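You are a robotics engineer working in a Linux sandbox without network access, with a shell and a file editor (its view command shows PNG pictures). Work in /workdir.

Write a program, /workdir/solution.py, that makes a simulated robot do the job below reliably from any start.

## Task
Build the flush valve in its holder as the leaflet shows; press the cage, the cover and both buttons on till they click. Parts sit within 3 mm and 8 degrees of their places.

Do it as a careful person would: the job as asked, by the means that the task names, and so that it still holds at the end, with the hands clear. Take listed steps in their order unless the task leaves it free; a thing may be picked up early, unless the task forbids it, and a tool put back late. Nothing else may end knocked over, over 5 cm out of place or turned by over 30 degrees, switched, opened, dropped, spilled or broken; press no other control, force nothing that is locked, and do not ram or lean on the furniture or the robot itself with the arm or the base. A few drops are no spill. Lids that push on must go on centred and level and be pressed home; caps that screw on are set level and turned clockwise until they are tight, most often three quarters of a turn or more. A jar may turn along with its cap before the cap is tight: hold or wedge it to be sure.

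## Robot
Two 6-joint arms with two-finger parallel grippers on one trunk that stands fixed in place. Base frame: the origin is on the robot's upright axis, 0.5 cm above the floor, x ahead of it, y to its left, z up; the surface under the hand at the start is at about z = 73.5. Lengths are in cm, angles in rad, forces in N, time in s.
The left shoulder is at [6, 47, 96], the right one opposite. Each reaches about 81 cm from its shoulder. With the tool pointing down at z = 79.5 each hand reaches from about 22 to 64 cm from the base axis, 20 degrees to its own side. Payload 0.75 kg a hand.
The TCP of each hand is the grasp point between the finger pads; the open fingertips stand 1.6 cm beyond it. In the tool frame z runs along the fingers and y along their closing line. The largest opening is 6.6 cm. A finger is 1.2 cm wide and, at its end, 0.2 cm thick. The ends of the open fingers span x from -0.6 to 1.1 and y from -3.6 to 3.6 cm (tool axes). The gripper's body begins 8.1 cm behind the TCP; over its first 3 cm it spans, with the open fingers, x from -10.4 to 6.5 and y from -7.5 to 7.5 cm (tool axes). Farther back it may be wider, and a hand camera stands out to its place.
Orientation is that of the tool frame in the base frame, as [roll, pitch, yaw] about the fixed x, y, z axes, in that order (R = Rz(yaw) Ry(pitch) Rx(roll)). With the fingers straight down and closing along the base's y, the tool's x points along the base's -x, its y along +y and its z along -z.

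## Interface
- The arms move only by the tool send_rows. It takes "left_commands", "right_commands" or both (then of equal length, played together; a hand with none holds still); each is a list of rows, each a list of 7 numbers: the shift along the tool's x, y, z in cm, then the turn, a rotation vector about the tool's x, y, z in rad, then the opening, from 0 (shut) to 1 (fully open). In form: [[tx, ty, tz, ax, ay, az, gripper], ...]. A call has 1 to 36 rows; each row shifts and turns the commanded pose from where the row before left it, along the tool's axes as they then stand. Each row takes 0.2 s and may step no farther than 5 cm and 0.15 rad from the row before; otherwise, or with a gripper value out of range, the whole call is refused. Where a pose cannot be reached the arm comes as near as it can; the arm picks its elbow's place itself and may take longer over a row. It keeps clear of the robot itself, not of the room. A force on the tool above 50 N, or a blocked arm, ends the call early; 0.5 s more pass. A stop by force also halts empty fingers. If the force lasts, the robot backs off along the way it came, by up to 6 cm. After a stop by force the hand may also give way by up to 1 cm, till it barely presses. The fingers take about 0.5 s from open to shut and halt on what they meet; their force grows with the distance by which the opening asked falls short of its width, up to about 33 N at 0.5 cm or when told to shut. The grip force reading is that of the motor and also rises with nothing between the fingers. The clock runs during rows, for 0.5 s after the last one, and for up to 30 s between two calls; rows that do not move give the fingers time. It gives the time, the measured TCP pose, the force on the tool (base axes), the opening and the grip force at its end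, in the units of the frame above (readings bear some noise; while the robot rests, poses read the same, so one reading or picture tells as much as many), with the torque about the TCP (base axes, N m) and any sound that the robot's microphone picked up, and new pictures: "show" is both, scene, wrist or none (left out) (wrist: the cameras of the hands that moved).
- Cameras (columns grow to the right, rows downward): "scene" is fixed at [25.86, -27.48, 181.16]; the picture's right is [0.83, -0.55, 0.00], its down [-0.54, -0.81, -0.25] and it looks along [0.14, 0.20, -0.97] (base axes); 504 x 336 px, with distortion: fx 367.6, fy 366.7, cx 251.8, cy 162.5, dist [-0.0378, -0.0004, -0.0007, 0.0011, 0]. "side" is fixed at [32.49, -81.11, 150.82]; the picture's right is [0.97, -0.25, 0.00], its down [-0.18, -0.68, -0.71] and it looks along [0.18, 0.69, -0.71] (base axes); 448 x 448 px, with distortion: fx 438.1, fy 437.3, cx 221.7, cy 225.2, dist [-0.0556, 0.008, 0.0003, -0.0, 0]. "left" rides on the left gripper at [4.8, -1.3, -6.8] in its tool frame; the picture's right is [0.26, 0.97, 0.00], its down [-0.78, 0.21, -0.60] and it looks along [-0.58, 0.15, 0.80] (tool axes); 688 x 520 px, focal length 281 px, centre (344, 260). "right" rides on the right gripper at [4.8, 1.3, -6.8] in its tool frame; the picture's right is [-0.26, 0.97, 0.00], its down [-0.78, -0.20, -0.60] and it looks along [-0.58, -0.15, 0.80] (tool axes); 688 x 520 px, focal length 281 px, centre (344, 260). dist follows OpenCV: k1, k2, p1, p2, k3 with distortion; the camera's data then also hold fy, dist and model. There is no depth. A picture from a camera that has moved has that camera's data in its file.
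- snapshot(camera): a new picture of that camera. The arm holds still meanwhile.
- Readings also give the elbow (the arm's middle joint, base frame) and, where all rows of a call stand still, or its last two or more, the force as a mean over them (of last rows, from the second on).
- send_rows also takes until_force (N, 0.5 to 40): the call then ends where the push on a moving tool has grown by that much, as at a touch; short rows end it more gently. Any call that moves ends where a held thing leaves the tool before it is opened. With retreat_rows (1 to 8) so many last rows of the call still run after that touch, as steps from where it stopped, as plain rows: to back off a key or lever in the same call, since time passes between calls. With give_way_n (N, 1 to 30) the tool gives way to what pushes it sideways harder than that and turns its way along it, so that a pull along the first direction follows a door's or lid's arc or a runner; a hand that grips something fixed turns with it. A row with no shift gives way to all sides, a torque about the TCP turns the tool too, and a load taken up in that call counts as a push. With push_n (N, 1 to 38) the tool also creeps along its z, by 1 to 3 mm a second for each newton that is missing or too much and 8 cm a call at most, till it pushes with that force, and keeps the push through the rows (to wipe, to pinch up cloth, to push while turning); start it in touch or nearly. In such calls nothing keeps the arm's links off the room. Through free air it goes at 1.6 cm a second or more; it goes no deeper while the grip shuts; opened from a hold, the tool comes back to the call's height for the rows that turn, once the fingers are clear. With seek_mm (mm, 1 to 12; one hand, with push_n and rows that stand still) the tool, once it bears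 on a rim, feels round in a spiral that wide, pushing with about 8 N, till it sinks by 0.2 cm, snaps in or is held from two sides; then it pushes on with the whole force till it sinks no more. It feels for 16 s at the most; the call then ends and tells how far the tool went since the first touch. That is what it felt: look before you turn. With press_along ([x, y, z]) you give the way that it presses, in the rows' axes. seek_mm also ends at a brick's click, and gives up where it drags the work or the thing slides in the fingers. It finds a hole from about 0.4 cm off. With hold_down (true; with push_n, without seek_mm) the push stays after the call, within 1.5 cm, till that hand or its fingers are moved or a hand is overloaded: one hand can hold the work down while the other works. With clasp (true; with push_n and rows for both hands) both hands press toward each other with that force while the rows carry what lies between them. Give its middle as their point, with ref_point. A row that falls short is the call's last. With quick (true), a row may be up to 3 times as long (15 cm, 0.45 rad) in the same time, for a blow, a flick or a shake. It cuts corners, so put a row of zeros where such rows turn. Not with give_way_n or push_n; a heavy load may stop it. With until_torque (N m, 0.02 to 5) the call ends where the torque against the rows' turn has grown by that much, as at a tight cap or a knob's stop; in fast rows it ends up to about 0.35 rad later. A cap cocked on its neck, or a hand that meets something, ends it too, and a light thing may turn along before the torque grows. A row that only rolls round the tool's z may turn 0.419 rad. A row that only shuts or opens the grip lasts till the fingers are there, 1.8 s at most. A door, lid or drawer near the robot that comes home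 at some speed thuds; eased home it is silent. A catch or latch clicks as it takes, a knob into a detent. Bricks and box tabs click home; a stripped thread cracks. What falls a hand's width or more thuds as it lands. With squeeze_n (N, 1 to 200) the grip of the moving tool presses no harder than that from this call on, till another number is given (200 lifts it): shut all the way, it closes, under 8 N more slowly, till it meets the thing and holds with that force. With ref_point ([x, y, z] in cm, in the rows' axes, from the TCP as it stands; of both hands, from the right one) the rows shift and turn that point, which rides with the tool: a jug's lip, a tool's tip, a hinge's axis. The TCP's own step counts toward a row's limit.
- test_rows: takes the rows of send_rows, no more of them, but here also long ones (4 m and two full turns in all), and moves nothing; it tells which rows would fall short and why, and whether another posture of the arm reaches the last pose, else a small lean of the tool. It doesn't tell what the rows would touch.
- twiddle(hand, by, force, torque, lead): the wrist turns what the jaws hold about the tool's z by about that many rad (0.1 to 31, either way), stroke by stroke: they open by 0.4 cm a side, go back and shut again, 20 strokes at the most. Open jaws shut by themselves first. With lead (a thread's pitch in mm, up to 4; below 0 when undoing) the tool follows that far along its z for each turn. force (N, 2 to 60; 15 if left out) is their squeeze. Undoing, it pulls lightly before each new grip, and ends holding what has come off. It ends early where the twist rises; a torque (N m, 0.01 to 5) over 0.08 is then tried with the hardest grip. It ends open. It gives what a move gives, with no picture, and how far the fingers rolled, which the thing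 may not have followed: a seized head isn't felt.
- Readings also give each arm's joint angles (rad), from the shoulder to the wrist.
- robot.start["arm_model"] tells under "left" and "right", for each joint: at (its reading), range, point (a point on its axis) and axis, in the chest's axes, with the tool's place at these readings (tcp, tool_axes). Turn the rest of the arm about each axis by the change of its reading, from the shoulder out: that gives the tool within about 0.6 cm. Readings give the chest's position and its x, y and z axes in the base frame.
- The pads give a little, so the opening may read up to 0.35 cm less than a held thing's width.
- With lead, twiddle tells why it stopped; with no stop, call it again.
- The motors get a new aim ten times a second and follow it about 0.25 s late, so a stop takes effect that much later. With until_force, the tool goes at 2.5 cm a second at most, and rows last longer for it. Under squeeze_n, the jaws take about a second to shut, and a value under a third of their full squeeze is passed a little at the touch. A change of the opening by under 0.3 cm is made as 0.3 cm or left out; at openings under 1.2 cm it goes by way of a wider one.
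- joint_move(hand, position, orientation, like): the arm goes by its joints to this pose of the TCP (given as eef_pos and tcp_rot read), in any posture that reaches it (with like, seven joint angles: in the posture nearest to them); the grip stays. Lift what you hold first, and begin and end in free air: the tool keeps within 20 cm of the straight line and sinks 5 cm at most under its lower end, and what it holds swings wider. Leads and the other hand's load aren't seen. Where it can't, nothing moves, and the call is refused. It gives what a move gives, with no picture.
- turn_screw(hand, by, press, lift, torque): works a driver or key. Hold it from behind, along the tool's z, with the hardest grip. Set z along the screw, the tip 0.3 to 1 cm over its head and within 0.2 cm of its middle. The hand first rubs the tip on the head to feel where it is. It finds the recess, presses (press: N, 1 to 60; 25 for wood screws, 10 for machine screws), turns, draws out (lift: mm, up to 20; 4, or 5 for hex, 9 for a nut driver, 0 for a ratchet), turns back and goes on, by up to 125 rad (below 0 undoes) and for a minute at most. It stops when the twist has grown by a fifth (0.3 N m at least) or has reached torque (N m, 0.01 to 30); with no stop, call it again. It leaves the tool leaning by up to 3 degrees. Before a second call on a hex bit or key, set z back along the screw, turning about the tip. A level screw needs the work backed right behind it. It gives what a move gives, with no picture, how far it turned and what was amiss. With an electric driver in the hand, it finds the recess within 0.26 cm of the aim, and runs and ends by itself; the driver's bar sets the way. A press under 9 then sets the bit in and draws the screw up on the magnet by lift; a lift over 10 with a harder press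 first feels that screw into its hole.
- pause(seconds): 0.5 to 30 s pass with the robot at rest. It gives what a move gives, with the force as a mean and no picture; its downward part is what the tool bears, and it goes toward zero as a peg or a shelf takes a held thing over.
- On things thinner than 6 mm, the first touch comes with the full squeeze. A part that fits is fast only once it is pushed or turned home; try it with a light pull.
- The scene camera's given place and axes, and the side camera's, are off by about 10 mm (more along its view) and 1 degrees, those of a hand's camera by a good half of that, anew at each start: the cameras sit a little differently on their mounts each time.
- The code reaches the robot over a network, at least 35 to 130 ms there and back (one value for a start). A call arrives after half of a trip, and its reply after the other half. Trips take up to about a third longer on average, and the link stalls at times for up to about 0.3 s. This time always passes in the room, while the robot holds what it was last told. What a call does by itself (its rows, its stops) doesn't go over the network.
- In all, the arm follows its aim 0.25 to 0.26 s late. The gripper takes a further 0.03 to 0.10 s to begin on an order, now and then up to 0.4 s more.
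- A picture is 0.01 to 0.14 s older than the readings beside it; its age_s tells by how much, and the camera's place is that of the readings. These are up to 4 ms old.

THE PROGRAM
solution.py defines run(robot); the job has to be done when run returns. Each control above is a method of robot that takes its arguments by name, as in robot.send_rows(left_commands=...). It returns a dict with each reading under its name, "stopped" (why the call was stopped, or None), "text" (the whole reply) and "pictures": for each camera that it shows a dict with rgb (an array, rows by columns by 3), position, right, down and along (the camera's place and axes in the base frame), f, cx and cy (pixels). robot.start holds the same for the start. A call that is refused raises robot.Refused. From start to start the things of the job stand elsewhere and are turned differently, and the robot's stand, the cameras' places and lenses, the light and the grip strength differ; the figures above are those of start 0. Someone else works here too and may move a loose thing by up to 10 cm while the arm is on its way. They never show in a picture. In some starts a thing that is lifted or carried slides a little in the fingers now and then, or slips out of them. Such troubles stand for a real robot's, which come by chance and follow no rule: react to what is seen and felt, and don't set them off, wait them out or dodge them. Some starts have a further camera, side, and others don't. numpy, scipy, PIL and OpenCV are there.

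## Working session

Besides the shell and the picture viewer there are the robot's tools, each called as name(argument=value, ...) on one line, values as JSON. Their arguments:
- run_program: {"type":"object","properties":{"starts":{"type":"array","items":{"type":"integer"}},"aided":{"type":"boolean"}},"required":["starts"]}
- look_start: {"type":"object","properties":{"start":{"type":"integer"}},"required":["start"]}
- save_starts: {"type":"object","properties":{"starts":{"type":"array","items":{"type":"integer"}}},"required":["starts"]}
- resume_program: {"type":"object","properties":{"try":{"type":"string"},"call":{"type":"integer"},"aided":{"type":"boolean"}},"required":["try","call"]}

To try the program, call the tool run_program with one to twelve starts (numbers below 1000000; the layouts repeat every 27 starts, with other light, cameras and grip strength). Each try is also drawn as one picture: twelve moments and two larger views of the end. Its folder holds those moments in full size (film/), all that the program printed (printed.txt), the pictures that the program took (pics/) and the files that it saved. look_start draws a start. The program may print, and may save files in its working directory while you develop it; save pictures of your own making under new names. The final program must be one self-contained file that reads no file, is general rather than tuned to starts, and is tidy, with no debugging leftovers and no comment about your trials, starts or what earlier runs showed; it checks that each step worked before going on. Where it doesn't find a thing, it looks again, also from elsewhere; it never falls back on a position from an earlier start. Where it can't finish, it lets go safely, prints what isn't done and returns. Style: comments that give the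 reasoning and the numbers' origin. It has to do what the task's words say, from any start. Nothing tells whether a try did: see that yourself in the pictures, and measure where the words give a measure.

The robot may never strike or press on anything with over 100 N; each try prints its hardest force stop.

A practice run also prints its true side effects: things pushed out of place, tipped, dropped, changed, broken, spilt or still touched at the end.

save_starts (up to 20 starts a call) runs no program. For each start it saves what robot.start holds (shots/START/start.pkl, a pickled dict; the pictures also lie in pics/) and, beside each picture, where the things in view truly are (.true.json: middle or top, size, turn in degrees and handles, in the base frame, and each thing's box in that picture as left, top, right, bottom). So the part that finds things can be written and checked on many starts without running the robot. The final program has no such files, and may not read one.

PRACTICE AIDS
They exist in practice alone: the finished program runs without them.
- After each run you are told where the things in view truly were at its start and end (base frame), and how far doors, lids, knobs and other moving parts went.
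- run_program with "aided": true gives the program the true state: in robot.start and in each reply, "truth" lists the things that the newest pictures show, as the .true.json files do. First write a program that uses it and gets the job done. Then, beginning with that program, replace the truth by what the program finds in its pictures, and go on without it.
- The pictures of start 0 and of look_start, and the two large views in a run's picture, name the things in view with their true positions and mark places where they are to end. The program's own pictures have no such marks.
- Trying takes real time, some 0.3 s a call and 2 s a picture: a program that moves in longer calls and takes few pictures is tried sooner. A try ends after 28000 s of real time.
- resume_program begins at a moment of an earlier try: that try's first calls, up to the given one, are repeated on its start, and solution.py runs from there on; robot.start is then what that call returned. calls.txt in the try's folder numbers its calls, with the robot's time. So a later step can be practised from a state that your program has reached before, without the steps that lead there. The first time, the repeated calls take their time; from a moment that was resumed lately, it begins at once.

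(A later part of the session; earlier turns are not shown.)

```bash
cd /workdir && ls && wc -l src/*.py && cat dev/x_drop.py && cat dev/build.py && cat dev/debug_tail.py
```

```text
bak
dev
pics
runs
shots
solution.py
src
start0
   113 src/a_math.py
   167 src/b_shape.py
   203 src/c_view.py
   111 src/d_robot.py
   138 src/e_parts.py
   135 src/f_world.py
   304 src/g_sight.py
   274 src/h_plan.py
   213 src/i_arm.py
    73 src/j_scout.py
   188 src/k_fit.py
   258 src/l_job.py
  2177 total


# drops some parts on purpose, in a random attitude, over a free spot
_advance, _bring = Job.advance, Fitting.bring
DROPPED = set()
def bring(self, end, threaded):
    arm, part, world = self.arm, self.part, self.world
    seed = int(abs(arm.robot.start['left_eef_pos'][0] * 1e4 + arm.robot.start['pictures']['left']['rgb'][:9, :9].sum()))
    order = list(np.random.default_rng(seed).permutation(list(PARTS)[1:]))
    if part.name in order[:DROPS] and part.name not in DROPPED and not threaded:
        DROPPED.add(part.name); rng = np.random.default_rng(seed + len(DROPPED))
        spots = arm.planner.free_spots(part); hand = hand_shapes(WIDEST)[2]
        for k in range(3000):
            R = Rotation.random(random_state=rng).as_matrix()
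            T = raised(part.resting(R, spots[rng.integers(len(spots))] + (4, 0), world.scale), rng.uniform(3, 9))
            tool = (T @ inverse(world.value[part.name]))[None]
            if R[2, 2] < -0.2 + k / 3000 and strain(world.joints_for(arm.side, tool))[0] < 1.2 and min(lowest(tool, hand.corners).min(), hand.distance(tool, arm.planner.obstacles())[0], arm.planner.body_room(arm.side, backed_off(tool), hand)[0]) > 2.5: break
        arm.move_to(tool[0]); note('DROP', part.name, tilt_of(T) / DEG, T[:3, 3])
        arm.set_gap(WIDEST); arm.slide(raised(arm.pose, 2)); arm.set_gap(0)
        raise Setback('dropped on purpose')
    _bring(self, end, threaded)
Fitting.bring = bring
DROPS = 4
import glob,sys,re
final='final' in sys.argv
out=[]
for f in sorted(glob.glob('/workdir/src/*.py')):
    L=[l for l in open(f).read().split('\n') if not (l.endswith('#DEV') and (final or l.startswith('from ')))]
    out.append('\n'.join(L).strip('\n'))
s='\n\n\n'.join(out)+'\n'
if not final: s+=open('/workdir/dev/debug_tail.py').read()
for a in sys.argv[1:]:
    if a.endswith('.py'): s+=open(a).read()
open('/workdir/solution.py','w').write(s);compile(s,'solution.py','exec');print(len(s.split('\n')),'lines')


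# ======================= development only =======================
import pickle, time, traceback, os, sys
np.set_printoptions(precision=2, suppress=True, linewidth=220)
LOG = []
STATE = dict(calls=0, t=0.0, pics=0, truth={})
T0 = time.time()
def note(*a):
    LOG.append(" ".join((f"{STATE['calls']} " + ' '.join(str(np.round(x, 1)) if isinstance(x, np.ndarray) else f'{x:.2f}' if isinstance(x, (float, np.floating)) else str(x) for x in a)).replace("[ ", "[").split()))
class Spy:
    def __init__(s, robot): s.robot = robot; s.start = robot.start; s.Refused = robot.Refused
    def __getattr__(s, k):
        def f(**kw):
            STATE['calls'] += 1
            r = getattr(s.robot, k)(**kw)
            STATE['t'] = r.get('time_s', STATE['t'])
            for t in r.get('truth', []): STATE['truth'][t['name']] = t
            extra = {n: v for n, v in r.items() if v and not n.startswith(('left', 'right', 'chest')) and n not in ('text', 'time_s', 'truth', 'pictures', 'taken', 'stops so far')}
            if extra: note('   !!', extra)
            CALLS.append((STATE['calls'], k, kw, {n: v for n, v in r.items() if n not in ('pictures',)}))
            return r
        return f
CALLS = []
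SIGHTS = []
def _snap(w): return {k: (v.copy() if hasattr(v, 'copy') else v) for k, v in w.__dict__.items()}
_review, _search = Sight.review, Sight.search
def review(self, *a, **k):
    before = _snap(self.world)
    out = _review(self, *a, **k)
    n = len(SIGHTS)
    cv2.imwrite(f's{n:03d}.jpg', self.picture.rgb[:, :, ::-1], [cv2.IMWRITE_JPEG_QUALITY, 97, cv2.IMWRITE_JPEG_SAMPLING_FACTOR, cv2.IMWRITE_JPEG_SAMPLING_FACTOR_444])
    after = _snap(self.world); after.pop('cov')
    SIGHTS.append(dict(n=n, call=STATE['calls'], camera=self.camera, f=self.picture.f, centre=self.picture.centre, before=before, after=after, truth=dict(STATE['truth']),
                       pix={k: f._pixels()[0].astype(np.float32) for k, f in self.fits.items() if f.support}, sup={k: (f.support, f.surprise, f.amount) for k, f in self.fits.items() if f.support}))
    note(f'   #{n}', self.camera[0], len(self.seen), ' '.join(f"{k}:{f.support:.2f}/{f.surprise:.1f}" for k, f in self.fits.items() if f.support and f.amount > 30 and (f.merit < .4 or f.surprise > 4.5 or self.world.parent[k] in SHOULDER)))
    return out
def search(self):
    m = set(self.world.missing); t = time.time(); _search(self)
    if m - self.world.missing: note('   found', [(n, round(float(self.world.trust[n]), 2)) for n in m - self.world.missing], 'missing', len(self.world.missing) if len(self.world.missing) > 3 else self.world.missing, time.time() - t)
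Sight.review, Sight.search = review, search
_run = run
def run(robot):
    try:
        _run(Spy(robot))
    except Exception:
        note(traceback.format_exc()); print(traceback.format_exc()[-600:])
    note('sim', STATE['t'], 'real', time.time() - T0, 'pictures', len(SIGHTS))
    print(LOG[-1])
    open('log.txt', 'w').write('\n'.join(LOG) + '\n')
    pickle.dump((SIGHTS, CALLS), open('log.pkl', 'wb'))
```

```bash
cd /workdir && cat src/a_math.py src/b_shape.py src/c_view.py
```

```text
import collections
import contextlib
import functools
import itertools

import cv2
import numpy as np
from scipy.spatial import ConvexHull
from scipy.spatial.transform import Rotation

# ---------------------------------------------------------------------------
# Frames. A pose is a 4 x 4 matrix; lengths are in cm and angles in rad.
# Most helpers also take stacks of their arguments.
# ---------------------------------------------------------------------------
DEG = np.pi / 180
UP = np.array([0.0, 0.0, 1.0])


def rot(axis, angle):
    i, j = (axis + 1) % 3, (axis + 2) % 3
    R = np.zeros(np.shape(angle) + (3, 3))
    R[..., axis, axis] = 1
    R[..., i, i] = R[..., j, j] = np.cos(angle)
    R[..., j, i] = np.sin(angle)
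    R[..., i, j] = -R[..., j, i]
    return R


rot_x, rot_y, rot_z = (functools.partial(rot, axis) for axis in range(3))


def turn(rotvec):
    return cv2.Rodrigues(np.array(rotvec, float))[0]


def rotvec_of(R):
    return Rotation.from_matrix(R).as_rotvec()


def swing(a, b):
    """The shortest turn that takes direction a to direction b."""
    axis = np.cross(a, b) + (1e-9, 0, 0)
    return turn(unit(axis) * np.arctan2(np.linalg.norm(axis), np.dot(a, b)))


def frame(p=(0, 0, 0), R=np.eye(3)):
    T = np.zeros(np.broadcast_shapes(np.shape(p)[:-1], np.shape(R)[:-2]) + (4, 4))
    T[..., :3, :3], T[..., :3, 3], T[..., 3, 3] = R, p, 1
    return T


def inverse(T):
    R = T[..., :3, :3].swapaxes(-1, -2)
    return frame(-(R @ T[..., :3, 3:])[..., 0], R)


def apply(T, points):
    return np.asarray(points, float) @ T[:3, :3].T + T[:3, 3]


def about(point, R):
    """The motion that turns by R round a point."""
    return frame(point - R @ point, R)


def nudge(six):
    """The small motion given by a shift and a rotation vector."""
    return frame(six[:3], turn(six[3:6]))


def offset(A, B):
    """Shift and rotation vector from pose A to pose B, in A's axes."""
    D = inverse(A) @ B
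    return np.r_[D[:3, 3], rotvec_of(D[:3, :3])]


def adjoint(T):
    """Rewrites a nudge of the frame T as a nudge of the frame that T is given in."""
    A = np.zeros((6, 6))
    A[:3, :3] = A[3:, 3:] = T[:3, :3]
    x, y, z = T[:3, 3]
    A[:3, 3:] = np.array([[0, -z, y], [z, 0, -x], [-y, x, 0]]) @ T[:3, :3]
    return A


def spread(shift, angle):
    """The covariance of a nudge, from standard deviations (one, or one for each axis)."""
    return np.diag(np.r_[np.ones(3) * shift, np.ones(3) * angle] ** 2)


def raised(T, height):
    return frame(np.multiply.outer(height, UP)) @ T


def length(v):
    return np.linalg.norm(v, axis=-1)


def unit(v):
    return v / (length(v)[..., None] + 1e-15)


def wrap(a, period=2 * np.pi):
    return (a + period / 2) % period - period / 2


def yaw_of(T):
    return np.arctan2(T[1, 0], T[0, 0])


def tilt_of(T):
    return np.arccos(np.clip(T[..., 2, 2], -1, 1))
def note(*a): print(*[np.round(x, 2) if isinstance(x, (float, np.floating, np.ndarray)) else x for x in a])  #DEV
from a_math import *  #DEV


# ---------------------------------------------------------------------------
# Solids: turned profiles and blocks, with their edges and a ray test.
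# ---------------------------------------------------------------------------
BLOCK_FACES = [(0, 3, 2, 1), (4, 5, 6, 7), (0, 1, 5, 4), (1, 2, 6, 5), (2, 3, 7, 6), (3, 0, 4, 7)]
BLOCK_EDGES = [(*sorted(set(f) & set(g)), i, j)
               for (i, f), (j, g) in itertools.combinations(enumerate(BLOCK_FACES), 2)
               if set(f) & set(g)]


def block(xs, ys, zs, top_xs=None, top_ys=None, yaw=0.0):
    """The eight corners of a box whose top may differ from its foot."""
    corners = [(x[i], y[j], z) for x, y, z in ((xs, ys, zs[0]), (top_xs or xs, top_ys or ys, zs[1]))
               for i, j in ((0, 0), (1, 0), (1, 1), (0, 1))]
    return np.array(corners) @ rot_z(yaw).T


def ring(inner, outer, bottom, top, chamfer=0.0):
    """The profile of a tube; a chamfer breaks all four of its edges."""
    if not chamfer:
        return [(inner, bottom), (outer, bottom), (outer, top), (inner, top)]
    c = chamfer
    return [(inner + c, bottom), (outer - c, bottom), (outer, bottom + c), (outer, top - c),
            (outer - c, top), (inner + c, top), (inner, top - c), (inner, bottom + c)]


class Shape:
    """A union of turned profiles and convex blocks.

    A profile is (x of its upright axis, corners (r, z) counter-clockwise).
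    """

    def __init__(self, colour, profiles=(), blocks=(), spacing=0.25, shiny=False):
        self.colour = np.log(np.array(colour, float))
        self.shiny = shiny
        self.spacing = spacing
        creases, walls, segments, planes = [], [], [], []
        for x0, corners in profiles:
            a = np.array(corners, float)
            b = np.roll(a, -1, 0)
            normal = unit(np.c_[b[:, 1] - a[:, 1], a[:, 0] - b[:, 0]])
            for k, (r, z) in enumerate(a):
                if r > 0 or b[k, 0] > 0:
                    segments.append((x0, r, z, *b[k], *normal[k]))
                    count = int(abs(b[k, 1] - z) / spacing + 0.37)
                    walls += [(x0, *(a[k] + (b[k] - a[k]) * (i + 0.5) / count), *normal[k])
                              for i in range(count)]
                if r > 0:
                    count = max(12, int(2 * np.pi * r / spacing))
                    angle = (np.arange(count) + 0.5 * k) * 2 * np.pi / count
                    out = np.c_[np.cos(angle), np.sin(angle), 0 * angle]
                    creases.append(np.stack(
                        [out * r + (x0, 0, z), np.cross(UP, out)]
                        + [out * n[0] + UP * n[1] for n in (normal[k - 1], normal[k])], 1))
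        for v in blocks:
            normal = unit(np.array([np.cross(v[c] - v[a], v[d] - v[b]) for a, b, c, d in BLOCK_FACES]))
            middle = v[np.array(BLOCK_FACES)].mean(1)
            normal *= np.sign(np.sum(normal * (middle - v.mean(0)), 1))[:, None]
            planes.append(np.c_[normal, np.sum(normal * middle, 1)])
            for a, b, i, j in BLOCK_EDGES:
                count = int(length(v[b] - v[a]) / spacing + 0.37)
                rows = np.tile([v[a], unit(v[b] - v[a]), normal[i], normal[j]], (count, 1, 1))
                rows[:, 0] += np.outer((np.arange(count) + 0.5) / max(count, 1), v[b] - v[a])
                creases.append(rows)
        # Each crease sample holds its point, its direction and both faces' normals.
        self.creases = np.concatenate(creases)
        self.walls = np.array(walls).reshape(-1, 5)
        self.segments = np.array(segments).reshape(-1, 7)
        self.planes = np.array(planes).reshape(-1, 6, 4)
        self.corners = np.array(blocks).reshape(-1, 3)
        self.points = self.creases[:, 0]
        self.middle = (self.points.min(0) + self.points.max(0)) / 2
        self.radius = length(self.points - self.middle).max() + spacing
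        self.height = self.points[:, 2].max()

    def skin(self):
        """Points on the edges, the turned walls and the blocks' faces, for keeping clear of the solid."""
        x0, r, z = self.walls.T[:3, :, None]
        angle = np.arange(24) * 15 * DEG
        walls = np.stack([x0 + r * np.cos(angle), r * np.sin(angle), z + 0 * angle], -1)
        faces = [np.linspace(*np.linspace((a, d), (b, c), int(length(b - a) / 1.5) + 2, axis=1),
                             int(length(d - a) / 1.5) + 2)[1:-1, 1:-1]
                 for a, b, c, d in self.corners.reshape(-1, 8, 3)[:, BLOCK_FACES].reshape(-1, 4, 3)]
        points = np.concatenate([p.reshape(-1, 3) for p in (self.points, walls, *faces)])
        # Of the points in each 7 mm cube, the outermost is kept.
        points = points[np.argsort(-length(points - self.middle))]
        return points[np.unique(np.round(points / 0.7), axis=0, return_index=True)[1]]

    def distance(self, poses, points):
        """For each pose of this solid's blocks, the least distance of the points (below 0: inside).

        The farthest face plane of a block stands for the distance, which errs on the safe side.
        """
        points = np.c_[points, np.ones(len(points))].T.astype(np.float32)
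        planes = self.planes.transpose(1, 0, 2).reshape(-1, 4) * (1, 1, 1, -1)
        return np.array([(moved @ points).reshape(6, -1).max(0).min(initial=99)
                         for moved in (planes @ inverse(poses)).astype(np.float32)])

    def edges(self, eye):
        """Points, directions and outward normals of creases and outlines, and which face the eye."""
        point, along, n1, n2 = self.creases.transpose(1, 0, 2)
        front1, front2 = (np.sum(n * (eye - point), 1) > 0 for n in (n1, n2))
        found = [(point, along, n1 * front1[:, None] + n2 * front2[:, None], front1 | front2)]
        # A turned wall's outline lies where its normal is square to the line of sight.
        x0, r, z, nr, nz = self.walls.T
        cosine = (r - nz / nr * (eye[2] - z)) / (np.hypot(eye[0] - x0, eye[1]) + 1e-9)
        for side in (-1, 1):
            angle = np.arctan2(eye[1], eye[0] - x0) + side * np.arccos(np.clip(cosine, -1, 1))
            c, s = np.cos(angle), np.sin(angle)
            found.append((np.c_[x0 + r * c, r * s, z], np.c_[-nz * c, -nz * s, nr],
                          np.c_[nr * c, nr * s, nz], (np.abs(cosine) < 0.98) & (nr > 0)))
        return [np.concatenate(column) for column in zip(*found)]

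    def cast(self, eye, rays):
        """How far along each ray (in its own lengths) it meets the solid, and the normal there."""
        reach, normal = np.full(len(rays), np.inf), np.zeros((len(rays), 3))
        to_middle = self.middle - eye
        near = np.flatnonzero(to_middle @ to_middle - np.maximum(unit(rays) @ to_middle, 0) ** 2
                              < self.radius ** 2)
        for cast, faces in ((self._cast_turned, self.segments), (self._cast_blocks, self.planes)):
            if len(near) and len(faces):
                with np.errstate(divide="ignore", invalid="ignore"):
                    t, n = cast(eye, rays[near])
                closer = t < reach[near]
                reach[near[closer]], normal[near[closer]] = t[closer], n[closer]
        return reach, normal

    def _cast_turned(self, eye, rays):
        dx, dy, dz = np.ascontiguousarray(rays.T)
        flat = dx * dx + dy * dy
        best, which = np.full(len(rays), np.inf), np.zeros(len(rays), int)
        for k, (x0, r0, z0, r1, z1, nr, nz) in enumerate(self.segments):
            ex, ey, ez = eye[0] - x0, eye[1], eye[2]
            b, c = ex * dx + ey * dy, ex * ex + ey * ey
            if abs(nr) < 1e-6:
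                if nz * (ez - z0) <= 0:
                    continue
                t = (z0 - ez) / dz
                square = (flat * t + 2 * b) * t + c
                within = (square - r0 * r0) * (square - r1 * r1) <= 0
            else:
                slope = (r1 - r0) / (z1 - z0)
                r_eye = r0 + slope * (ez - z0)
                a, b = flat - (slope * dz) ** 2, b - r_eye * slope * dz
                # Of the cone's two roots, the one where the ray enters the material.
                t = (-b - np.sign(nr) * np.sqrt(b * b - a * (c - r_eye * r_eye))) / a
                z = ez + t * dz
                within = (z - z0) * (z - z1) <= 0
            hit = within & (t > 0) & (t < best)
            best[hit], which[hit] = t[hit], k
        x0, nr, nz = self.segments[which][:, [0, 5, 6]].T
        out = unit(np.c_[eye[0] - x0 + best * dx, eye[1] + best * dy])
        return best, np.c_[out * nr[:, None], nz]

    def _cast_blocks(self, eye, rays):
        best, normal = np.full(len(rays), np.inf), np.zeros((len(rays), 3))
        for planes in self.planes:
            slope = planes[:, :3] @ rays.T
            t = (planes[:, 3] - planes[:, :3] @ eye)[:, None] / slope
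            entries = np.where(slope < 0, t, -np.inf)
            entry = entries.max(0)
            hit = (entry > 0) & (entry < np.where(slope >= 0, t, np.inf).min(0)) & (entry < best)
            best[hit], normal[hit] = entry[hit], planes[entries[:, hit].argmax(0), :3]
        return best, normal
from b_shape import *  #DEV


# ---------------------------------------------------------------------------
# Pictures, and the edges that a solid should show in them.
# ---------------------------------------------------------------------------
# Brightness and two colour differences, from red, green and blue.
OPPONENT = np.array([[1 / 3, 1 / 3, 1 / 3], [0.5, -0.5, 0.0], [0.29, 0.29, -0.58]], np.float32)
# The kind of colour that lies behind an outline; only the sense of the step to it is used.
BACKDROP = (120, 102, 86)


class Picture:
    """One picture with its lens and its gradients."""

    def __init__(self, data):
        self.rgb = np.ascontiguousarray(data["rgb"])
        self.f, self.centre = data["f"], np.array([data["cx"], data["cy"]])
        if "dist" in data:
            lens = np.array([[self.f, 0, data["cx"]], [0, data["fy"], data["cy"]], [0, 0, 1]])
            ideal = lens.copy()
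            ideal[1, 1] = self.f
            self.rgb = cv2.undistort(self.rgb, lens, np.array(data["dist"], float), None, ideal)
        self.size = np.array(self.rgb.shape[1::-1])
        self.given = frame(data["position"], Rotation.from_matrix(
            np.array([data["right"], data["down"], data["along"]]).T).as_matrix())
        image = cv2.GaussianBlur(self.rgb.astype(np.float32) @ OPPONENT.T, (0, 0), 0.7)
        self.gradients = [cv2.Scharr(image, -1, *axis, scale=1 / 32) for axis in ((1, 0), (0, 1))]
        # Most of a picture is plain, so the median gradient measures its grain.
        self.grain = 0.5 + 2.5 * float(np.median(np.abs(self.gradients[0][::3, ::3, 0])))

    def project(self, points):
        return points[..., :2] / np.maximum(points[..., 2:], 1e-3) * self.f + self.centre

    def rays(self, pixels):
        return np.c_[(pixels - self.centre) / self.f, np.ones(len(pixels))]

    def holds(self, pixels, border=3):
        return np.all((pixels > border) & (pixels < self.size - 1 - border), axis=-1)

    def strength(self, edges, pixels):
        """How strongly each expected edge shows at each of its trial pixels (edges x trials x 2)."""
        pixels = pixels.astype(np.float32)
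        normal = edges.normal.astype(np.float32)
        step = sum(cv2.remap(g, pixels, None, cv2.INTER_LINEAR) * normal[:, k, None, None]
                   for k, g in enumerate(self.gradients))
        signed = np.einsum("ijk,ik->ij", step, edges.contrast)
        return np.maximum(signed, -signed * edges.either_way[:, None])


def first_hit(solids, rays):
    """Casts rays from a camera at solids (shape, pose in the camera, scale)."""
    reach, which = np.full(len(rays), np.inf), np.full(len(rays), -1)
    normal = np.zeros((len(rays), 3))
    for k, (shape, T, scale) in enumerate(solids):
        t, n = shape.cast(inverse(T)[:3, 3] / scale, rays @ T[:3, :3] / scale)
        closer = t < reach
        reach[closer], which[closer], normal[closer] = t[closer], k, n[closer] @ T[:3, :3].T
    return reach, which, normal


class Edges:
    """The edge samples of one solid that a camera can see, with the contrast to expect."""

    def __init__(self, picture, solid, solids, up, most=400):
        shape, T, scale = solid
        local, along, out, keep = shape.edges(inverse(T)[:3, 3] / scale)
        point = apply(T, local * scale)
        keep &= (point[:, 2] > 1.5) & picture.holds(picture.project(point))
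        index = np.flatnonzero(keep)
        index = index[np.linspace(0, len(index) - 1, min(len(index), 2 * most)).astype(int)]
        # A sample lifted 0.2 mm off its edge is in view if nothing lies before it.
        lifted = apply(T, (local[index] + 0.02 * out[index]) * scale)
        index = index[first_hit(solids, lifted)[0] > 0.998]
        point = point[index]
        pixel = picture.project(point)
        run = (picture.project(point + 0.01 * along[index] @ T[:3, :3].T) - pixel) / 0.01
        normal = unit(run)[:, ::-1] * (1, -1)
        # The faces 1.5 px to either side tell the colour step. Light comes from above:
        # upright walls are about 0.4 darker in log brightness than level faces.
        colours = np.array([s[0].colour for s in solids] + [np.log(BACKDROP)])
        shiny = np.array([s[0].shiny for s in solids] + [False])
        reach, which, face = (a.reshape(2, len(index), *a.shape[1:]) for a in first_hit(
            solids, picture.rays(np.r_[pixel + 1.5 * normal, pixel - 1.5 * normal])))
        shade = np.where(which < 0, 0, 0.4 * (face @ up - 1))
        colour = (colours[which] + shade[..., None]) @ OPPONENT.T
        step = colour[0] - colour[1]
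        tinted = length(step[:, 1:]) > 0.3
        either_way = ~tinted & ((np.abs(step[:, 0]) < 0.3) | shiny[which].any(0))
        step[:, 0] = np.where(either_way, np.copysign(0.4, step[:, 0]), step[:, 0] * np.where(tinted, 0.4, 1))
        # Creases inside one smooth face (where two pieces of the model meet) don't show.
        with np.errstate(invalid="ignore"):
            seen = ((which[0] != which[1]) | (np.sum(face[0] * face[1], 1) < 0.9)
                    | (np.abs(reach[0] - reach[1]) > 0.5) | shape.shiny)
        self.index, self.local, self.pixel = index[seen], local[index[seen]], pixel[seen]
        self.normal = normal[seen]
        self.contrast = unit(step[seen]).astype(np.float32)
        self.either_way = either_way[seen].astype(np.float32)
        # Samples closer together than 3 px see the same pixels and share their say.
        self.weight = np.minimum(1, length(run[seen]) * shape.spacing / 3)

    def match(self, picture, pixel, span):
        """For each sample, the way along its normal to the likeliest edge, and how clear that is."""
        steps = np.arange(-int(span) - 2, int(span) + 3)
        strength = picture.strength(self, pixel[:, None] + steps[:, None] * self.normal[:, None])
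        before, here, after = strength[:, :-2], strength[:, 1:-1], strength[:, 2:]
        peak = (here >= before) & (here > after) & (here > 0)
        way = steps[1:-1] + np.where(peak, (after - before) / (2 * (2 * here - before - after) + 1e-9), 0)
        merit = np.where(peak, np.sqrt(np.abs(here)), 0) * np.exp(-(way / span) ** 2)
        best = np.arange(len(pixel)), merit.argmax(1)
        return way[best], peak[best] * here[best] ** 2 / (here[best] ** 2 + picture.grain ** 2)

    def shift_scores(self, picture, span, stride=1.5):
        """The share of the edges found when all are shifted alike, over a square of shifts."""
        steps = np.arange(-int(span / stride), int(span / stride) + 1) * stride
        shifts = np.stack(np.meshgrid(steps, steps), -1).reshape(-1, 2)
        strength = np.maximum(picture.strength(self, self.pixel[:, None] + shifts), 0)
        score = self.weight @ (strength / (strength + 2 * picture.grain)) / self.weight.sum()
        return shifts, score


def pixel_motion(picture, T, local):
    """How the pixels of a solid's points move with a nudge of its pose (points x 2 x 6)."""
    point = apply(T, local)
    lens = np.zeros((len(point), 2, 3))
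    lens[:, 0, 0] = lens[:, 1, 1] = 1
    lens[:, :, 2] = -point[:, :2] / point[:, 2:]
    shift = (lens * (picture.f / point[:, 2, None, None])) @ T[:3, :3]
    return np.concatenate([shift, np.cross(local[:, None], shift)], 2)


class Fit:
    """Lays a solid's edges on those in a picture.

    The seven unknowns are a nudge of its pose and a change of its scale; prior is their
    covariance. amount tells how much edge is in view, support which share of it was found.
    """

    def __init__(self, picture, solid, others, up, prior, step=np.zeros(7)):
        self.picture, self.solid, self.others, self.up = picture, solid, others, up
        self.step, self.support, self.surprise = step, 0.0, 0.0
        if not self._trace():
            return
        # Shadows and blur shift an outline by some 0.3 px, and fatten or thin it
        # by as much, which looks like a change of scale.
        shift = 0.3 * length(solid[1][:3, 3]) / picture.f
        self.slack = np.diag(np.r_[[shift] * 3, [0.3 * DEG] * 3, 0.002 + 0.3 / self.edges.pixel.std(0).sum()] ** 2)
        prior = prior + self.slack
        stiffness = np.linalg.inv(prior)
        span = self._shift(prior)
        rounds = 4 + int(3 * np.log(span / 2))
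        for k, span in enumerate(np.maximum(span * 0.72 ** np.arange(rounds), 2)):
            if k % 3 == 1 and not self._trace():
                return
            pixel, motion = self._pixels()
            way, clear = self.edges.match(picture, pixel, span)
            J = np.einsum("ij,ijk->ik", self.edges.normal, motion)
            # A match is trusted to a third of the span that was searched, strays less.
            weight = clear * self.edges.weight / ((span / 3) ** 2 + way ** 2)
            self.information = J.T @ (J * weight[:, None])
            self.step = self.step + np.linalg.solve(self.information + stiffness,
                                                    J.T @ (weight * way) - stiffness @ self.step)
        say = self.edges.weight * (1 - 0.5 * self.edges.either_way)
        self.found = np.sqrt(clear) * np.exp(-(way / 1.3) ** 2)
        self.support = say @ self.found / say.sum()
        self.pull = stiffness @ self.step
        self.surprise = np.sqrt(self.step @ self.pull)

    @property
    def placed(self):
        shape, T, scale = self.solid
        return shape, T @ nudge(self.step), scale + self.step[6]

    @property
    def merit(self):
        return self.support - 0.004 * self.surprise ** 2

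    def _trace(self):
        self.edges = Edges(self.picture, self.placed, [self.placed] + self.others, self.up)
        self.amount = self.edges.weight.sum()
        return self.amount > 12

    def _pixels(self):
        _, T, scale = self.placed
        local = self.edges.local
        motion = pixel_motion(self.picture, T, local * scale)
        return (self.picture.project(apply(T, local * scale)),
                np.concatenate([motion, motion[..., :3] @ local[..., None]], 2))

    def _shift(self, prior):
        """Slides the whole outline to where it fits best; gives the span that is left to search."""
        motion = self._pixels()[1]
        mean = motion.mean(0)
        doubt = mean @ prior @ mean.T + np.eye(2)
        span = min(3 * np.sqrt(doubt.diagonal().max()), 45)
        if span > 4:
            shifts, score = self.edges.shift_scores(self.picture, span)
            score -= 0.005 * np.sum(shifts @ np.linalg.inv(doubt) * shifts, 1)
            gain = prior @ mean.T @ np.linalg.inv(doubt)
            self.step = self.step + gain @ shifts[score.argmax()]
            prior = prior - gain @ mean @ prior
        J = np.einsum("ij,ijk->ik", self.edges.normal, motion)
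        return np.clip(2.5 * np.sqrt(np.mean(np.sum(J @ prior * J, 1))), 2.5, 50)
```

```bash
cd /workdir && cat src/d_robot.py src/e_parts.py src/f_world.py
```

```text
from c_view import *  #DEV


# ---------------------------------------------------------------------------
# The robot's build: link lengths and joint ranges as in its arm model, the
# hand as in its description and as its own camera shows it.
# ---------------------------------------------------------------------------
SHOULDER = {"left": frame((6, 47, 96)), "right": frame((6, -47, 96))}
UPPER_ARM, CRANK = np.hypot(5.955, 30), np.arctan2(5.955, 30)
FOREARM, HAND = 30.0, 19.97
JOINT_AXES = (2, 1, 1, 2, 1, 2)
# The elbow stays 20 degrees short of straight and the wrist 12 degrees, since
# a straight joint would let the arm choose another posture than the planned one.
LOWEST = np.array([-2.0, -1.7, CRANK + 20 * DEG, -2.95, 12 * DEG, -2.95])
HIGHEST = np.array([2.0, 1.2, 2.9, 2.95, 2.1, 2.95])
# A motor's aim may lie beyond these, up to the joint's true end.
AIM_RANGE = (-3.04, -1.8, CRANK + 4 * DEG, -3.04, 2 * DEG, -3.04), (3.04, 1.218, 3.1, 3.04, 2.19, 3.04)
# How hard each joint pulls toward its aim, in N cm per rad (from pressing on a fixed surface).
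STIFFNESS = np.array([7600, 26500, 22700, 5000, 10500, 5000])
# Push fits take up to about 28 N; the robot stops itself at 50 N.
HARDEST_PUSH = 36
WIDEST = 6.6
# The shoulders stand on a deck. The robot keeps its hands off this x and z of the
# deck's front edge, and this far from the shoulders' upright axes (found with test_rows).
DECK, COLUMN = (17.6, 83.2), 9.0
# The middle of the last square centimetre of a finger's pad, in the tool frame.
PAD = np.array([0.34, 0.0, 1.1])
DOWN = np.diag([-1.0, 1.0, -1.0])
BLACK = (25, 25, 25)
LINK = Shape(BLACK, blocks=[block((-3.5, 3.5), (-4, 4), (-3, 32))], spacing=1.5)


def joint_frames(q):
    """The frame after each of the six joints, from the shoulder; the last one is the tool's."""
    q = np.moveaxis(q, -1, 0)
    steps = [(0, rot_z(q[0])), (0, rot_y(q[1] + CRANK)), (UPPER_ARM, rot_y(q[2] - CRANK)),
             (FOREARM, rot_z(q[3])), (0, rot_y(q[4])), (HAND, rot_z(q[5]))]
    return list(itertools.accumulate((frame(reach * UP, R) for reach, R in steps), np.matmul))


def tool_at(q):
    return joint_frames(q)[-1]


def joints_for(T):
    """The joint angles, elbow up, for a tool pose given from the shoulder."""
    wrist = T[..., :3, 3] - HAND * T[..., :3, 2]
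    span = length(wrist)
    waist, pitch = np.arctan2(wrist[..., 1], wrist[..., 0]), np.arccos(wrist[..., 2] / span)
    upper, fore = (pitch + side * np.arccos(np.clip((a * a + span ** 2 - b * b) / (2 * a * span), -1, 1))
                   for side, a, b in ((-1, UPPER_ARM, FOREARM), (1, FOREARM, UPPER_ARM)))
    R = rot_y(-fore) @ rot_z(-waist) @ T[..., :3, :3]
    return np.stack([waist, upper - CRANK, fore - upper + CRANK, np.arctan2(R[..., 1, 2], R[..., 0, 2]),
                     tilt_of(R), np.arctan2(R[..., 2, 1], -R[..., 2, 0])], -1)


def levers(q):
    """The lever that the tool's weight has on each joint, signed like the rise it makes."""
    frames = joint_frames(q)
    return np.stack([np.cross(F[..., :3, axis], (frames[-1] - F)[..., :3, 3])[..., 2]
                     for F, axis in zip(frames, JOINT_AXES)], -1)


def jacobian(q):
    """The nudge of the tool, in its own axes, for a turn of each joint."""
    frames = joint_frames(q)
    back = inverse(frames[-1])
    return np.array([adjoint(back @ F)[:, 3 + axis] for F, axis in zip(frames, JOINT_AXES)]).T


def strain(q):
    """How awkward a posture is: 0 when easy, about 1 for each joint at a limit, infinite beyond."""
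    room = np.minimum(q - LOWEST, HIGHEST - q) / (np.array([10, 5, 25, 90, 25, 50]) * DEG)
    return np.where(room.min(-1) < 0, np.inf, np.sum(np.maximum(1 - room, 0) ** 2, -1))


def body_room(poses, shape):
    """How far a solid stays from the deck and the shoulders, for poses in the base frame."""
    room = np.full(len(poses), 9.0)
    near = (poses[:, 0, :3] @ shape.corners.T).min(1) + poses[:, 0, 3] < DECK[0] + 4
    x, y, z = (poses[near, :3, :3] @ shape.skin.T + poses[near, :3, 3:]).transpose(1, 0, 2)
    axis = SHOULDER["left"][:2, 3]
    room[near] = np.minimum(np.maximum(x - DECK[0], z - DECK[1]),
                            np.hypot(x - axis[0], np.abs(y) - axis[1]) - COLUMN).min(1)
    return room


def leaning(azimuth, tilt):
    """The tool's axes with a level closing line, the fingers tilted from straight down to an azimuth.

    With a positive tilt the hand's camera is underneath.
    """
    return rot_z(azimuth) @ rot_y(-tilt) @ DOWN


@functools.lru_cache(maxsize=None)
def _hand_shapes(gap):
    finger = block((-1.75, 1.694), (0.435, 2.126), (-2.8, 1.6), (-0.159, 0.836), (0, 0.166))
    knuckle = block((-2.8, 2.6), (0.7, 3.1), (-8.1, -2.5), (-1.8, 1.8), (0.35, 2.6))
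    fingers, knuckles = ([(b + (0, gap / 2, 0)) * (1, side, 1) for side in (1, -1)] for b in (finger, knuckle))
    rest = knuckles + [block((-3.5, 3.5), (-7.5, 7.5), (-11.5, -8.1)),    # rail
                       block((-3.5, 3.5), (-4, 4), (-22, -11.5)),         # motors
                       block((-11.1, -3.5), (-2.3, 2.3), (-14, -9.3))]    # bracket
    camera = block((3.3, 6.5), (-3, 3), (-9.5, -6.3))
    return (Shape(BLACK, blocks=fingers, spacing=0.12), Shape(BLACK, blocks=rest, spacing=1.5),
            Shape(BLACK, blocks=fingers + rest + [camera], spacing=0.8))


def hand_shapes(gap):
    """The fingers, what else hides things from the hand's camera, and the whole hand."""
    return _hand_shapes(round(float(gap), 2))
from d_robot import *  #DEV


# ---------------------------------------------------------------------------
# The kit. The proportions were measured in close-up pictures; its actual size
# is one common scale that the program measures anew. Each part's frame has z
# along the valve's axis, from the part's foot, and x toward the overflow pipe.
# ---------------------------------------------------------------------------
WHITE, GREY, CHROME = (190, 190, 182), (115, 115, 122), (120, 120, 115)
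PIPE_X = 5.15
LUGS = (-0.94, 1.29)


def button(half_width, dot):
    """A box with a bevelled top. The dot on it and the pocket below stand proud, so that their edges count."""
    xs, ys = np.outer((half_width, 1.66), (-1, 1))
    bevel = np.array([0.07, -0.07])
    return Shape(CHROME, [(0, ring(0, dot, 1.3, 1.43))],
                 [block(xs, ys, (0, 1.29)), block(xs, ys, (1.29, 1.39), tuple(xs + bevel), tuple(ys + bevel)),
                  block((-0.46, 0.46), (-0.93, 0.93), (-0.001, 0.1))], spacing=0.15, shiny=True)


SHAPES = {
    "holder": Shape(
        (60, 60, 64), [(0, [(2.23, 0.6), (3.43, 0.6), (3.43, 3.65), (3.15, 3.65), (3.15, 3.33), (2.23, 3.33)])],
        [block((-5.61, 9.58), (-4.62, 4.62), (0, 0.6)), block((3.93, 6.47), (-2.15, 2.15), (0.6, 4.31))]
        + [block((4.3, 6.1), (1.72, 2.17), (4.31, 5.21), top_ys=(2.08, 2.17)) * (1, side, 1) for side in (1, -1)],
        spacing=0.35, shiny=True),
    "gasket": Shape((28, 28, 28), [(0, ring(2.23, 2.97, 0, 0.8))]),
    "seat": Shape(
        WHITE,
        [(0, [(1.79, 0), (2.08, 0), (2.08, 2.19), (2.97, 2.19), (2.97, 2.59), (2.16, 2.59), (2.16, 3.06),
              (2.01, 3.23), (1.79, 3.23)]),
         (0, [(0, 2.61), (0.39, 2.61), (0.39, 11.45), (0.2, 11.67), (0, 11.67)]),
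         (PIPE_X, [(0, 2.24), (1.68, 2.24), (1.68, 4.67), (1.33, 4.67), (1.33, 2.65), (0, 2.65)])],
        [block((2.74, 3.75), (-0.96, 0.96), (2.17, 3.27)), block((-0.1, 0.1), (-1.8, 1.8), (1.81, 2.61))]),
    "seal": Shape((150, 40, 35), [(0, [(0.45, 0), (2.07, 0), (2.07, 0.27), (0.88, 0.27), (0.88, 1.11),
                                       (0.78, 1.21), (0.45, 1.21)])]),
    "tube": Shape(GREY, [(0, [(0.95, 0), (1.98, 0), (1.98, 1.09), (1.08, 1.09), (1.08, 7.12), (0.94, 7.26),
                              (0.45, 7.26), (0.45, 1.0), (0.95, 1.0)])]),
    "green float": Shape((45, 120, 60), [(0, ring(1.14, 2.08, 0, 1.98, 0.13))]),
    "blue float": Shape((45, 85, 165), [(0, ring(1.14, 2.08, 0, 2.74, 0.13))]),
    "cage": Shape(
        WHITE, [(0, ring(2.23, 2.58, 0, 1.37)), (0, ring(2.23, 2.58, 6.14, 9.06))],
        [block((2.21, 2.50), (-0.60, 0.60), (1.27, 6.23), yaw=yaw * DEG) for yaw in (45, 135, 225, 315)]),
    "pipe": Shape(WHITE, [(0, ring(1.08, 1.28, 0, 12.08))]),
    "cover": Shape(
        GREY,
        [(0, [(0, 0), (2.16, 0), (2.16, 0.69), (2.65, 0.69), (2.65, 1.47), (2.56, 1.59), (0, 1.59)]),
         (PIPE_X, ring(1.37, 1.72, 0.81, 1.59))],
        [block((2.30, 3.73), (-0.88, 0.88), (0.81, 1.56))]
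        + [block((x - 0.31, x + 0.31), (-0.79, 0.79), (1.59, 2.28), (x - 0.20, x + 0.20), (-0.79, 0.79)) for x in LUGS]),
    "funnel": Shape((35, 135, 130), [(0, [(1.40, 0), (1.56, 0), (1.56, 1.44), (2.07, 2.75), (1.81, 2.75),
                                          (1.29, 1.40), (1.08, 1.40), (1.08, 1.18), (1.40, 1.18)])]),
    "big button": button(1.15, 0.64),
    "small button": button(0.71, 0.34),
}

# Grips are tried from all these sides of a part and at all these tilts to its axis.
AZIMUTHS, TILTS = np.meshgrid(np.arange(0, 360, 10) * DEG, np.arange(-180, 180, 5) * DEG, indexing="ij")


class Part:
    """What the leaflet and the part's shape say about handling it.

    host, place: the part that locates it, and where its origin lies in that part's frame.
    entries: heights above its place at which it meets a lead-in, from the top down.
    guide: the part that it meets first, if that one may stand a little off its host's axis.
    grips: heights and half widths at which the pads take it from its head's side and from its foot's.
    half_length: a box's half width along y.
    wall: how far from its axis it is taken, if it is too soft to be taken across.
    fit: whether it is "loose", "tight" or "clicks"; bite: how deep in a lead-in it is sure to be in.
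    folds: how many times it looks the same in a turn (0: round); reversible: also upside down.
    """

    def __init__(self, name, host, place, entries, *grips, folds=0, reversible=False, fit="loose",
                 bite=0.45, wall=0.0, half_length=0.0, guide=None, rubber=False):
        self.name, self.shape, self.host, self.entries = name, SHAPES[name], host, entries
        self.place = np.array([place[0], 0.0, place[1]])
        heights, half_widths = (np.where(np.abs(TILTS) < 92 * DEG, *ends) for ends in zip(grips[0], grips[-1]))
        self.grip_points, self.boxy = np.multiply.outer(heights, UP), half_length > 0
        # Every second tilt takes the wall on the other side.
        self.aside = np.outer((-1) ** np.arange(TILTS.shape[1]), (0, wall, 0))
        across_box = np.round(half_widths * np.abs(np.sin(AZIMUTHS)) + half_length * np.abs(np.cos(AZIMUTHS)), 2)
        self.half_widths = across_box if self.boxy else half_widths
        self.askew = self.boxy * np.round(np.abs(wrap(AZIMUTHS, 90 * DEG)), 2)
        self.folds, self.reversible, self.rubber = folds, reversible, rubber
        self.tight, self.clicks, self.bite = fit != "loose", fit == "clicks", bite
        # Lightly held rubber is pushed by the fingers' lowest corners, and cocks unless these lie on
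        # its axis (at 45 degrees). Best of all, at 80 degrees, the fingers' edges lie flat on it.
        self.cocking = (rubber and self.tight) * ~np.isclose(TILTS, 80 * DEG) * (1.5 + 4 * np.abs(TILTS - 45 * DEG))
        # The point that has to meet the guide's axis.
        self.guide, self.nose = guide, np.array([PIPE_X * (guide == "pipe"), 0, 0])
        self.spins = np.linspace(0, 2 * np.pi, folds or 24, endpoint=False)
        self.carrier = "holder" if host == "holder" else "seat"

    def turned_like(self, T, other):
        """The pose T, turned as near to another as leaves the part looking the same."""
        yaw = yaw_of(inverse(T) @ other)
        return T @ frame(R=rot_z(yaw - (wrap(yaw, 2 * np.pi / self.folds) if self.folds else 0)))

    def rests(self):
        """The turns that lay it on each face it can rest on, upright first; its axis leans toward x."""
        points = self.shape.points - self.shape.skin.mean(0)
        faces = ConvexHull(points).equations
        downs = [-UP]
        for face in faces[np.argsort(-faces[:, 3])] if self.host else ():
            down = face[:3] * (1, 1, -1 if self.reversible and face[2] > 0 else 1)
            # It rests on a face of its hull if its middle lies over that face.
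            stable = np.all(faces[:, :3] @ (-face[3] * face[:3]) + faces[:, 3] < 0.005)
            alike = rot_z(np.linspace(0, 2 * np.pi, (self.folds or 36) + 1)) @ down
            if stable and np.max(alike @ np.transpose(downs)) < np.cos(20 * DEG):
                downs.append(down)
        turns = [swing(down, -UP) for down in downs]
        return [R if abs(R[2, 2]) > 0.999 else rot_z(-np.arctan2(R[1, 2], R[0, 2])) @ R for R in turns]

    def resting(self, R, spot, scale):
        """Its pose when it lies on the table turned by R, with its middle over a spot."""
        middle = R @ self.shape.middle * scale
        return frame((*(spot[:2] - middle[:2]), -scale * np.min(self.shape.points @ R[2])), R)


# In the leaflet's order.
PARTS = {part.name: part for part in (
    Part("holder", None, (0, 0), (), (0, 0), folds=1),
    Part("gasket", "holder", (0, 3.5), (0.3,), (0.95, 0.4), reversible=True, wall=2.57, rubber=True),
    Part("seat", "holder", (0, 2.19), (2.15, 1.15), (7.0, 0.39), (0.9, 2.08), folds=1, guide="gasket"),
    Part("seal", "seat", (0, 3.27), (8.4,), (1.23, 0.88), (0.1, 2.07), fit="tight", bite=0.15, rubber=True),
    Part("tube", "seat", (0, 3.68), (7.05,), (5.0, 1.08), (0.55, 1.98)),
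    Part("green float", "tube", (0, 1.12), (6.15,), (1.3, 2.08), reversible=True),
    Part("blue float", "tube", (0, 3.11), (4.15,), (1.8, 2.08), reversible=True),
    Part("cage", "seat", (0, 2.61), (6.9, 0.7), (7.7, 2.57), (0.7, 2.57), folds=4, fit="clicks", guide="blue float"),
    Part("pipe", "seat", (PIPE_X, 2.6), (2.07,), (7.5, 1.28), reversible=True, fit="tight"),
    Part("cover", "cage", (0, 8.39), (2.87, 0.67), (1.4, 2.65), (1.0, 2.65), folds=1, fit="clicks", guide="pipe"),
    Part("funnel", "pipe", (0, 10.92), (1.16,), (2.6, 2.08), (0.6, 1.56)),
    Part("big button", "cover", (LUGS[0], 1.58), (0.68,), (1.0, 1.15), (0.45, 1.15), half_length=1.66, folds=2, fit="clicks"),
    Part("small button", "cover", (LUGS[1], 1.58), (0.68,), (1.0, 0.71), (0.45, 0.71), half_length=1.66, folds=2, fit="clicks"))}
from e_parts import *  #DEV


# ---------------------------------------------------------------------------
# What is believed about the room: one Kalman filter over the arms' errors, the
# cameras' mounts, the kit's scale and every part's pose. Its frame is the base
# frame lowered onto the table top.
# ---------------------------------------------------------------------------
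# What is left of a tool's error once its arm's constant errors are known.
PLAY = spread(0.05, 0.15 * DEG)


class World:
    """Named poses, each given in its parent's frame, and named numbers, with one covariance."""

    def __init__(self):
        self.value, self.parent, self.slot, self.prior = {}, dict.fromkeys(PARTS), {}, {}
        self.joints, self.gap = {}, {}
        self.missing, self.trust = set(PARTS), dict.fromkeys(PARTS, 1.0)
        self.cov = np.zeros((0, 0))
        self.put("scale", np.ones(1), np.eye(1) * 0.04 ** 2)
        # The description puts the table at about 73.5, give or take a centimetre or so.
        self.put("robot", frame(-73.5 * UP), spread((0, 0, 1.2), 0))
        for side, shoulder in SHOULDER.items():
            self.put(side + " shoulder", shoulder, spread((0.4, 0.3, 0.15), 0.3 * DEG), "robot")
            self.put(side + " offsets", np.zeros(6), spread(0.5 * DEG, 3 * DEG))
            self.put(side, frame(), PLAY, side + " shoulder")

    @property
    def scale(self):
        return self.value["scale"][0]

    @property
    def things(self):
        return [name for name in PARTS if name in self.value]

    def loose(self, name):
        return name != "holder" and self.parent[name] is None

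    def put(self, name, value, cov, parent=None):
        """Sets an unknown afresh, forgetting what was known of it."""
        if name not in self.slot:
            self.slot[name] = slice(len(self.cov), len(self.cov) + len(cov))
            self.cov = np.pad(self.cov, (0, len(cov)))
        self.value[name], self.parent[name], self.prior[name] = value, parent, cov
        self.loosen(name, cov, keep=0)

    def loosen(self, name, cov, keep=1.0):
        slot = self.slot[name]
        self.cov[slot] *= keep
        self.cov[:, slot] *= keep
        self.cov[slot, slot] += cov

    def start_over(self):
        """Keeps all values, but is only twice as sure of each as when it was first set."""
        for name, cov in self.prior.items():
            self.loosen(name, cov / 4, keep=0)

    def read_arm(self, side, q, gap):
        """Takes new readings; the play is a new one once the joints have turned by some 15 degrees."""
        keep = np.exp(-length(q - self.joints.get(side, q)) / 0.25)
        self.value[side] = nudge(keep * offset(frame(), self.value[side]))
        self.loosen(side, (1 - keep ** 2) * PLAY, keep)
        self.joints[side], self.gap[side] = q, gap

    def locate(self, name):
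        """A frame's pose, and how it is nudged by a change of each unknown."""
        if name is None:
            return frame(), np.zeros((6, len(self.cov)))
        T, J = self.locate(self.parent[name])
        if name in SHOULDER:
            q = self.joints[name] + self.value[name + " offsets"]
            T, J = T @ tool_at(q), adjoint(inverse(tool_at(q))) @ J
            J[:, self.slot[name + " offsets"]] += jacobian(q)
        J = adjoint(inverse(self.value[name])) @ J
        J[:, self.slot[name]] += np.eye(6)
        return T @ self.value[name], J

    def pose(self, name):
        return self.locate(name)[0]

    def hand_over(self, name, parent):
        """Lets a thing ride on another parent from now on, where it is."""
        (T, J), (P, K) = self.locate(name), self.locate(parent)
        self.value[name], self.parent[name] = inverse(P) @ T, parent
        change = np.eye(len(self.cov))
        change[self.slot[name]] = J - adjoint(inverse(T) @ P) @ K
        self.cov = change @ self.cov @ change.T

    def relabel(self, name, motion):
        """Swaps a part's frame for another in which the part looks the same."""
        self.value[name] = self.value[name] @ motion
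        slot, A = self.slot[name], adjoint(inverse(motion))
        self.cov[slot] = A @ self.cov[slot]
        self.cov[:, slot] = self.cov[:, slot] @ A.T

    def seen_from(self, camera, name):
        """A thing's pose in a camera, and how a Fit's seven unknowns depend on those of the filter."""
        (T, J), (C, K) = self.locate(name), self.locate(camera)
        J = np.r_[J - adjoint(inverse(T) @ C) @ K, np.zeros((1, len(self.cov)))]
        J[6, self.slot["scale"]] = name not in SHOULDER
        return inverse(C) @ T, J

    def learn(self, J, fit):
        reach = self.cov @ J.T
        change = reach @ fit.pull
        self.cov -= reach @ np.linalg.solve(np.eye(7) + fit.information @ (J @ reach + fit.slack),
                                            fit.information) @ reach.T
        self.cov = (self.cov + self.cov.T) / 2
        # The filter is linear: correcting an arm by an angle leaves errors of about its square, 40 cm out.
        bend = sum(np.sum(change[self.slot[side + " offsets"]] ** 2) for side in SHOULDER)
        for name, value in self.value.items():
            step = change[self.slot[name]]
            self.value[name] = value @ nudge(step) if value.ndim == 2 else value + step
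            if value.ndim == 2 and self.parent[name] in (None, "robot"):
                self.loosen(name, spread(40 * bend, bend))

    def tool_at(self, side, q):
        """Where the tool truly is when the joints read q."""
        return self.pose(side + " shoulder") @ tool_at(q + self.value[side + " offsets"]) @ self.value[side]

    def joints_for(self, side, T):
        """What the joints read when the tool truly is at T."""
        T = inverse(self.pose(side + " shoulder")) @ T @ inverse(self.value[side])
        return joints_for(T) - self.value[side + " offsets"]

    def solids(self):
        """Everything that can hide something, by name: shape, pose and scale."""
        found = {name: (SHAPES[name], self.pose(name), self.scale) for name in self.things}
        for side, q in self.joints.items():
            fingers, rest, _ = hand_shapes(self.gap[side])
            links = self.pose(side + " shoulder") @ np.array(joint_frames(q))
            found.update({side: (fingers, self.pose(side), 1), side + " hand": (rest, self.pose(side), 1),
                          side + " upper arm": (LINK, links[1], 1), side + " forearm": (LINK, links[2], 1)})
        return found
```

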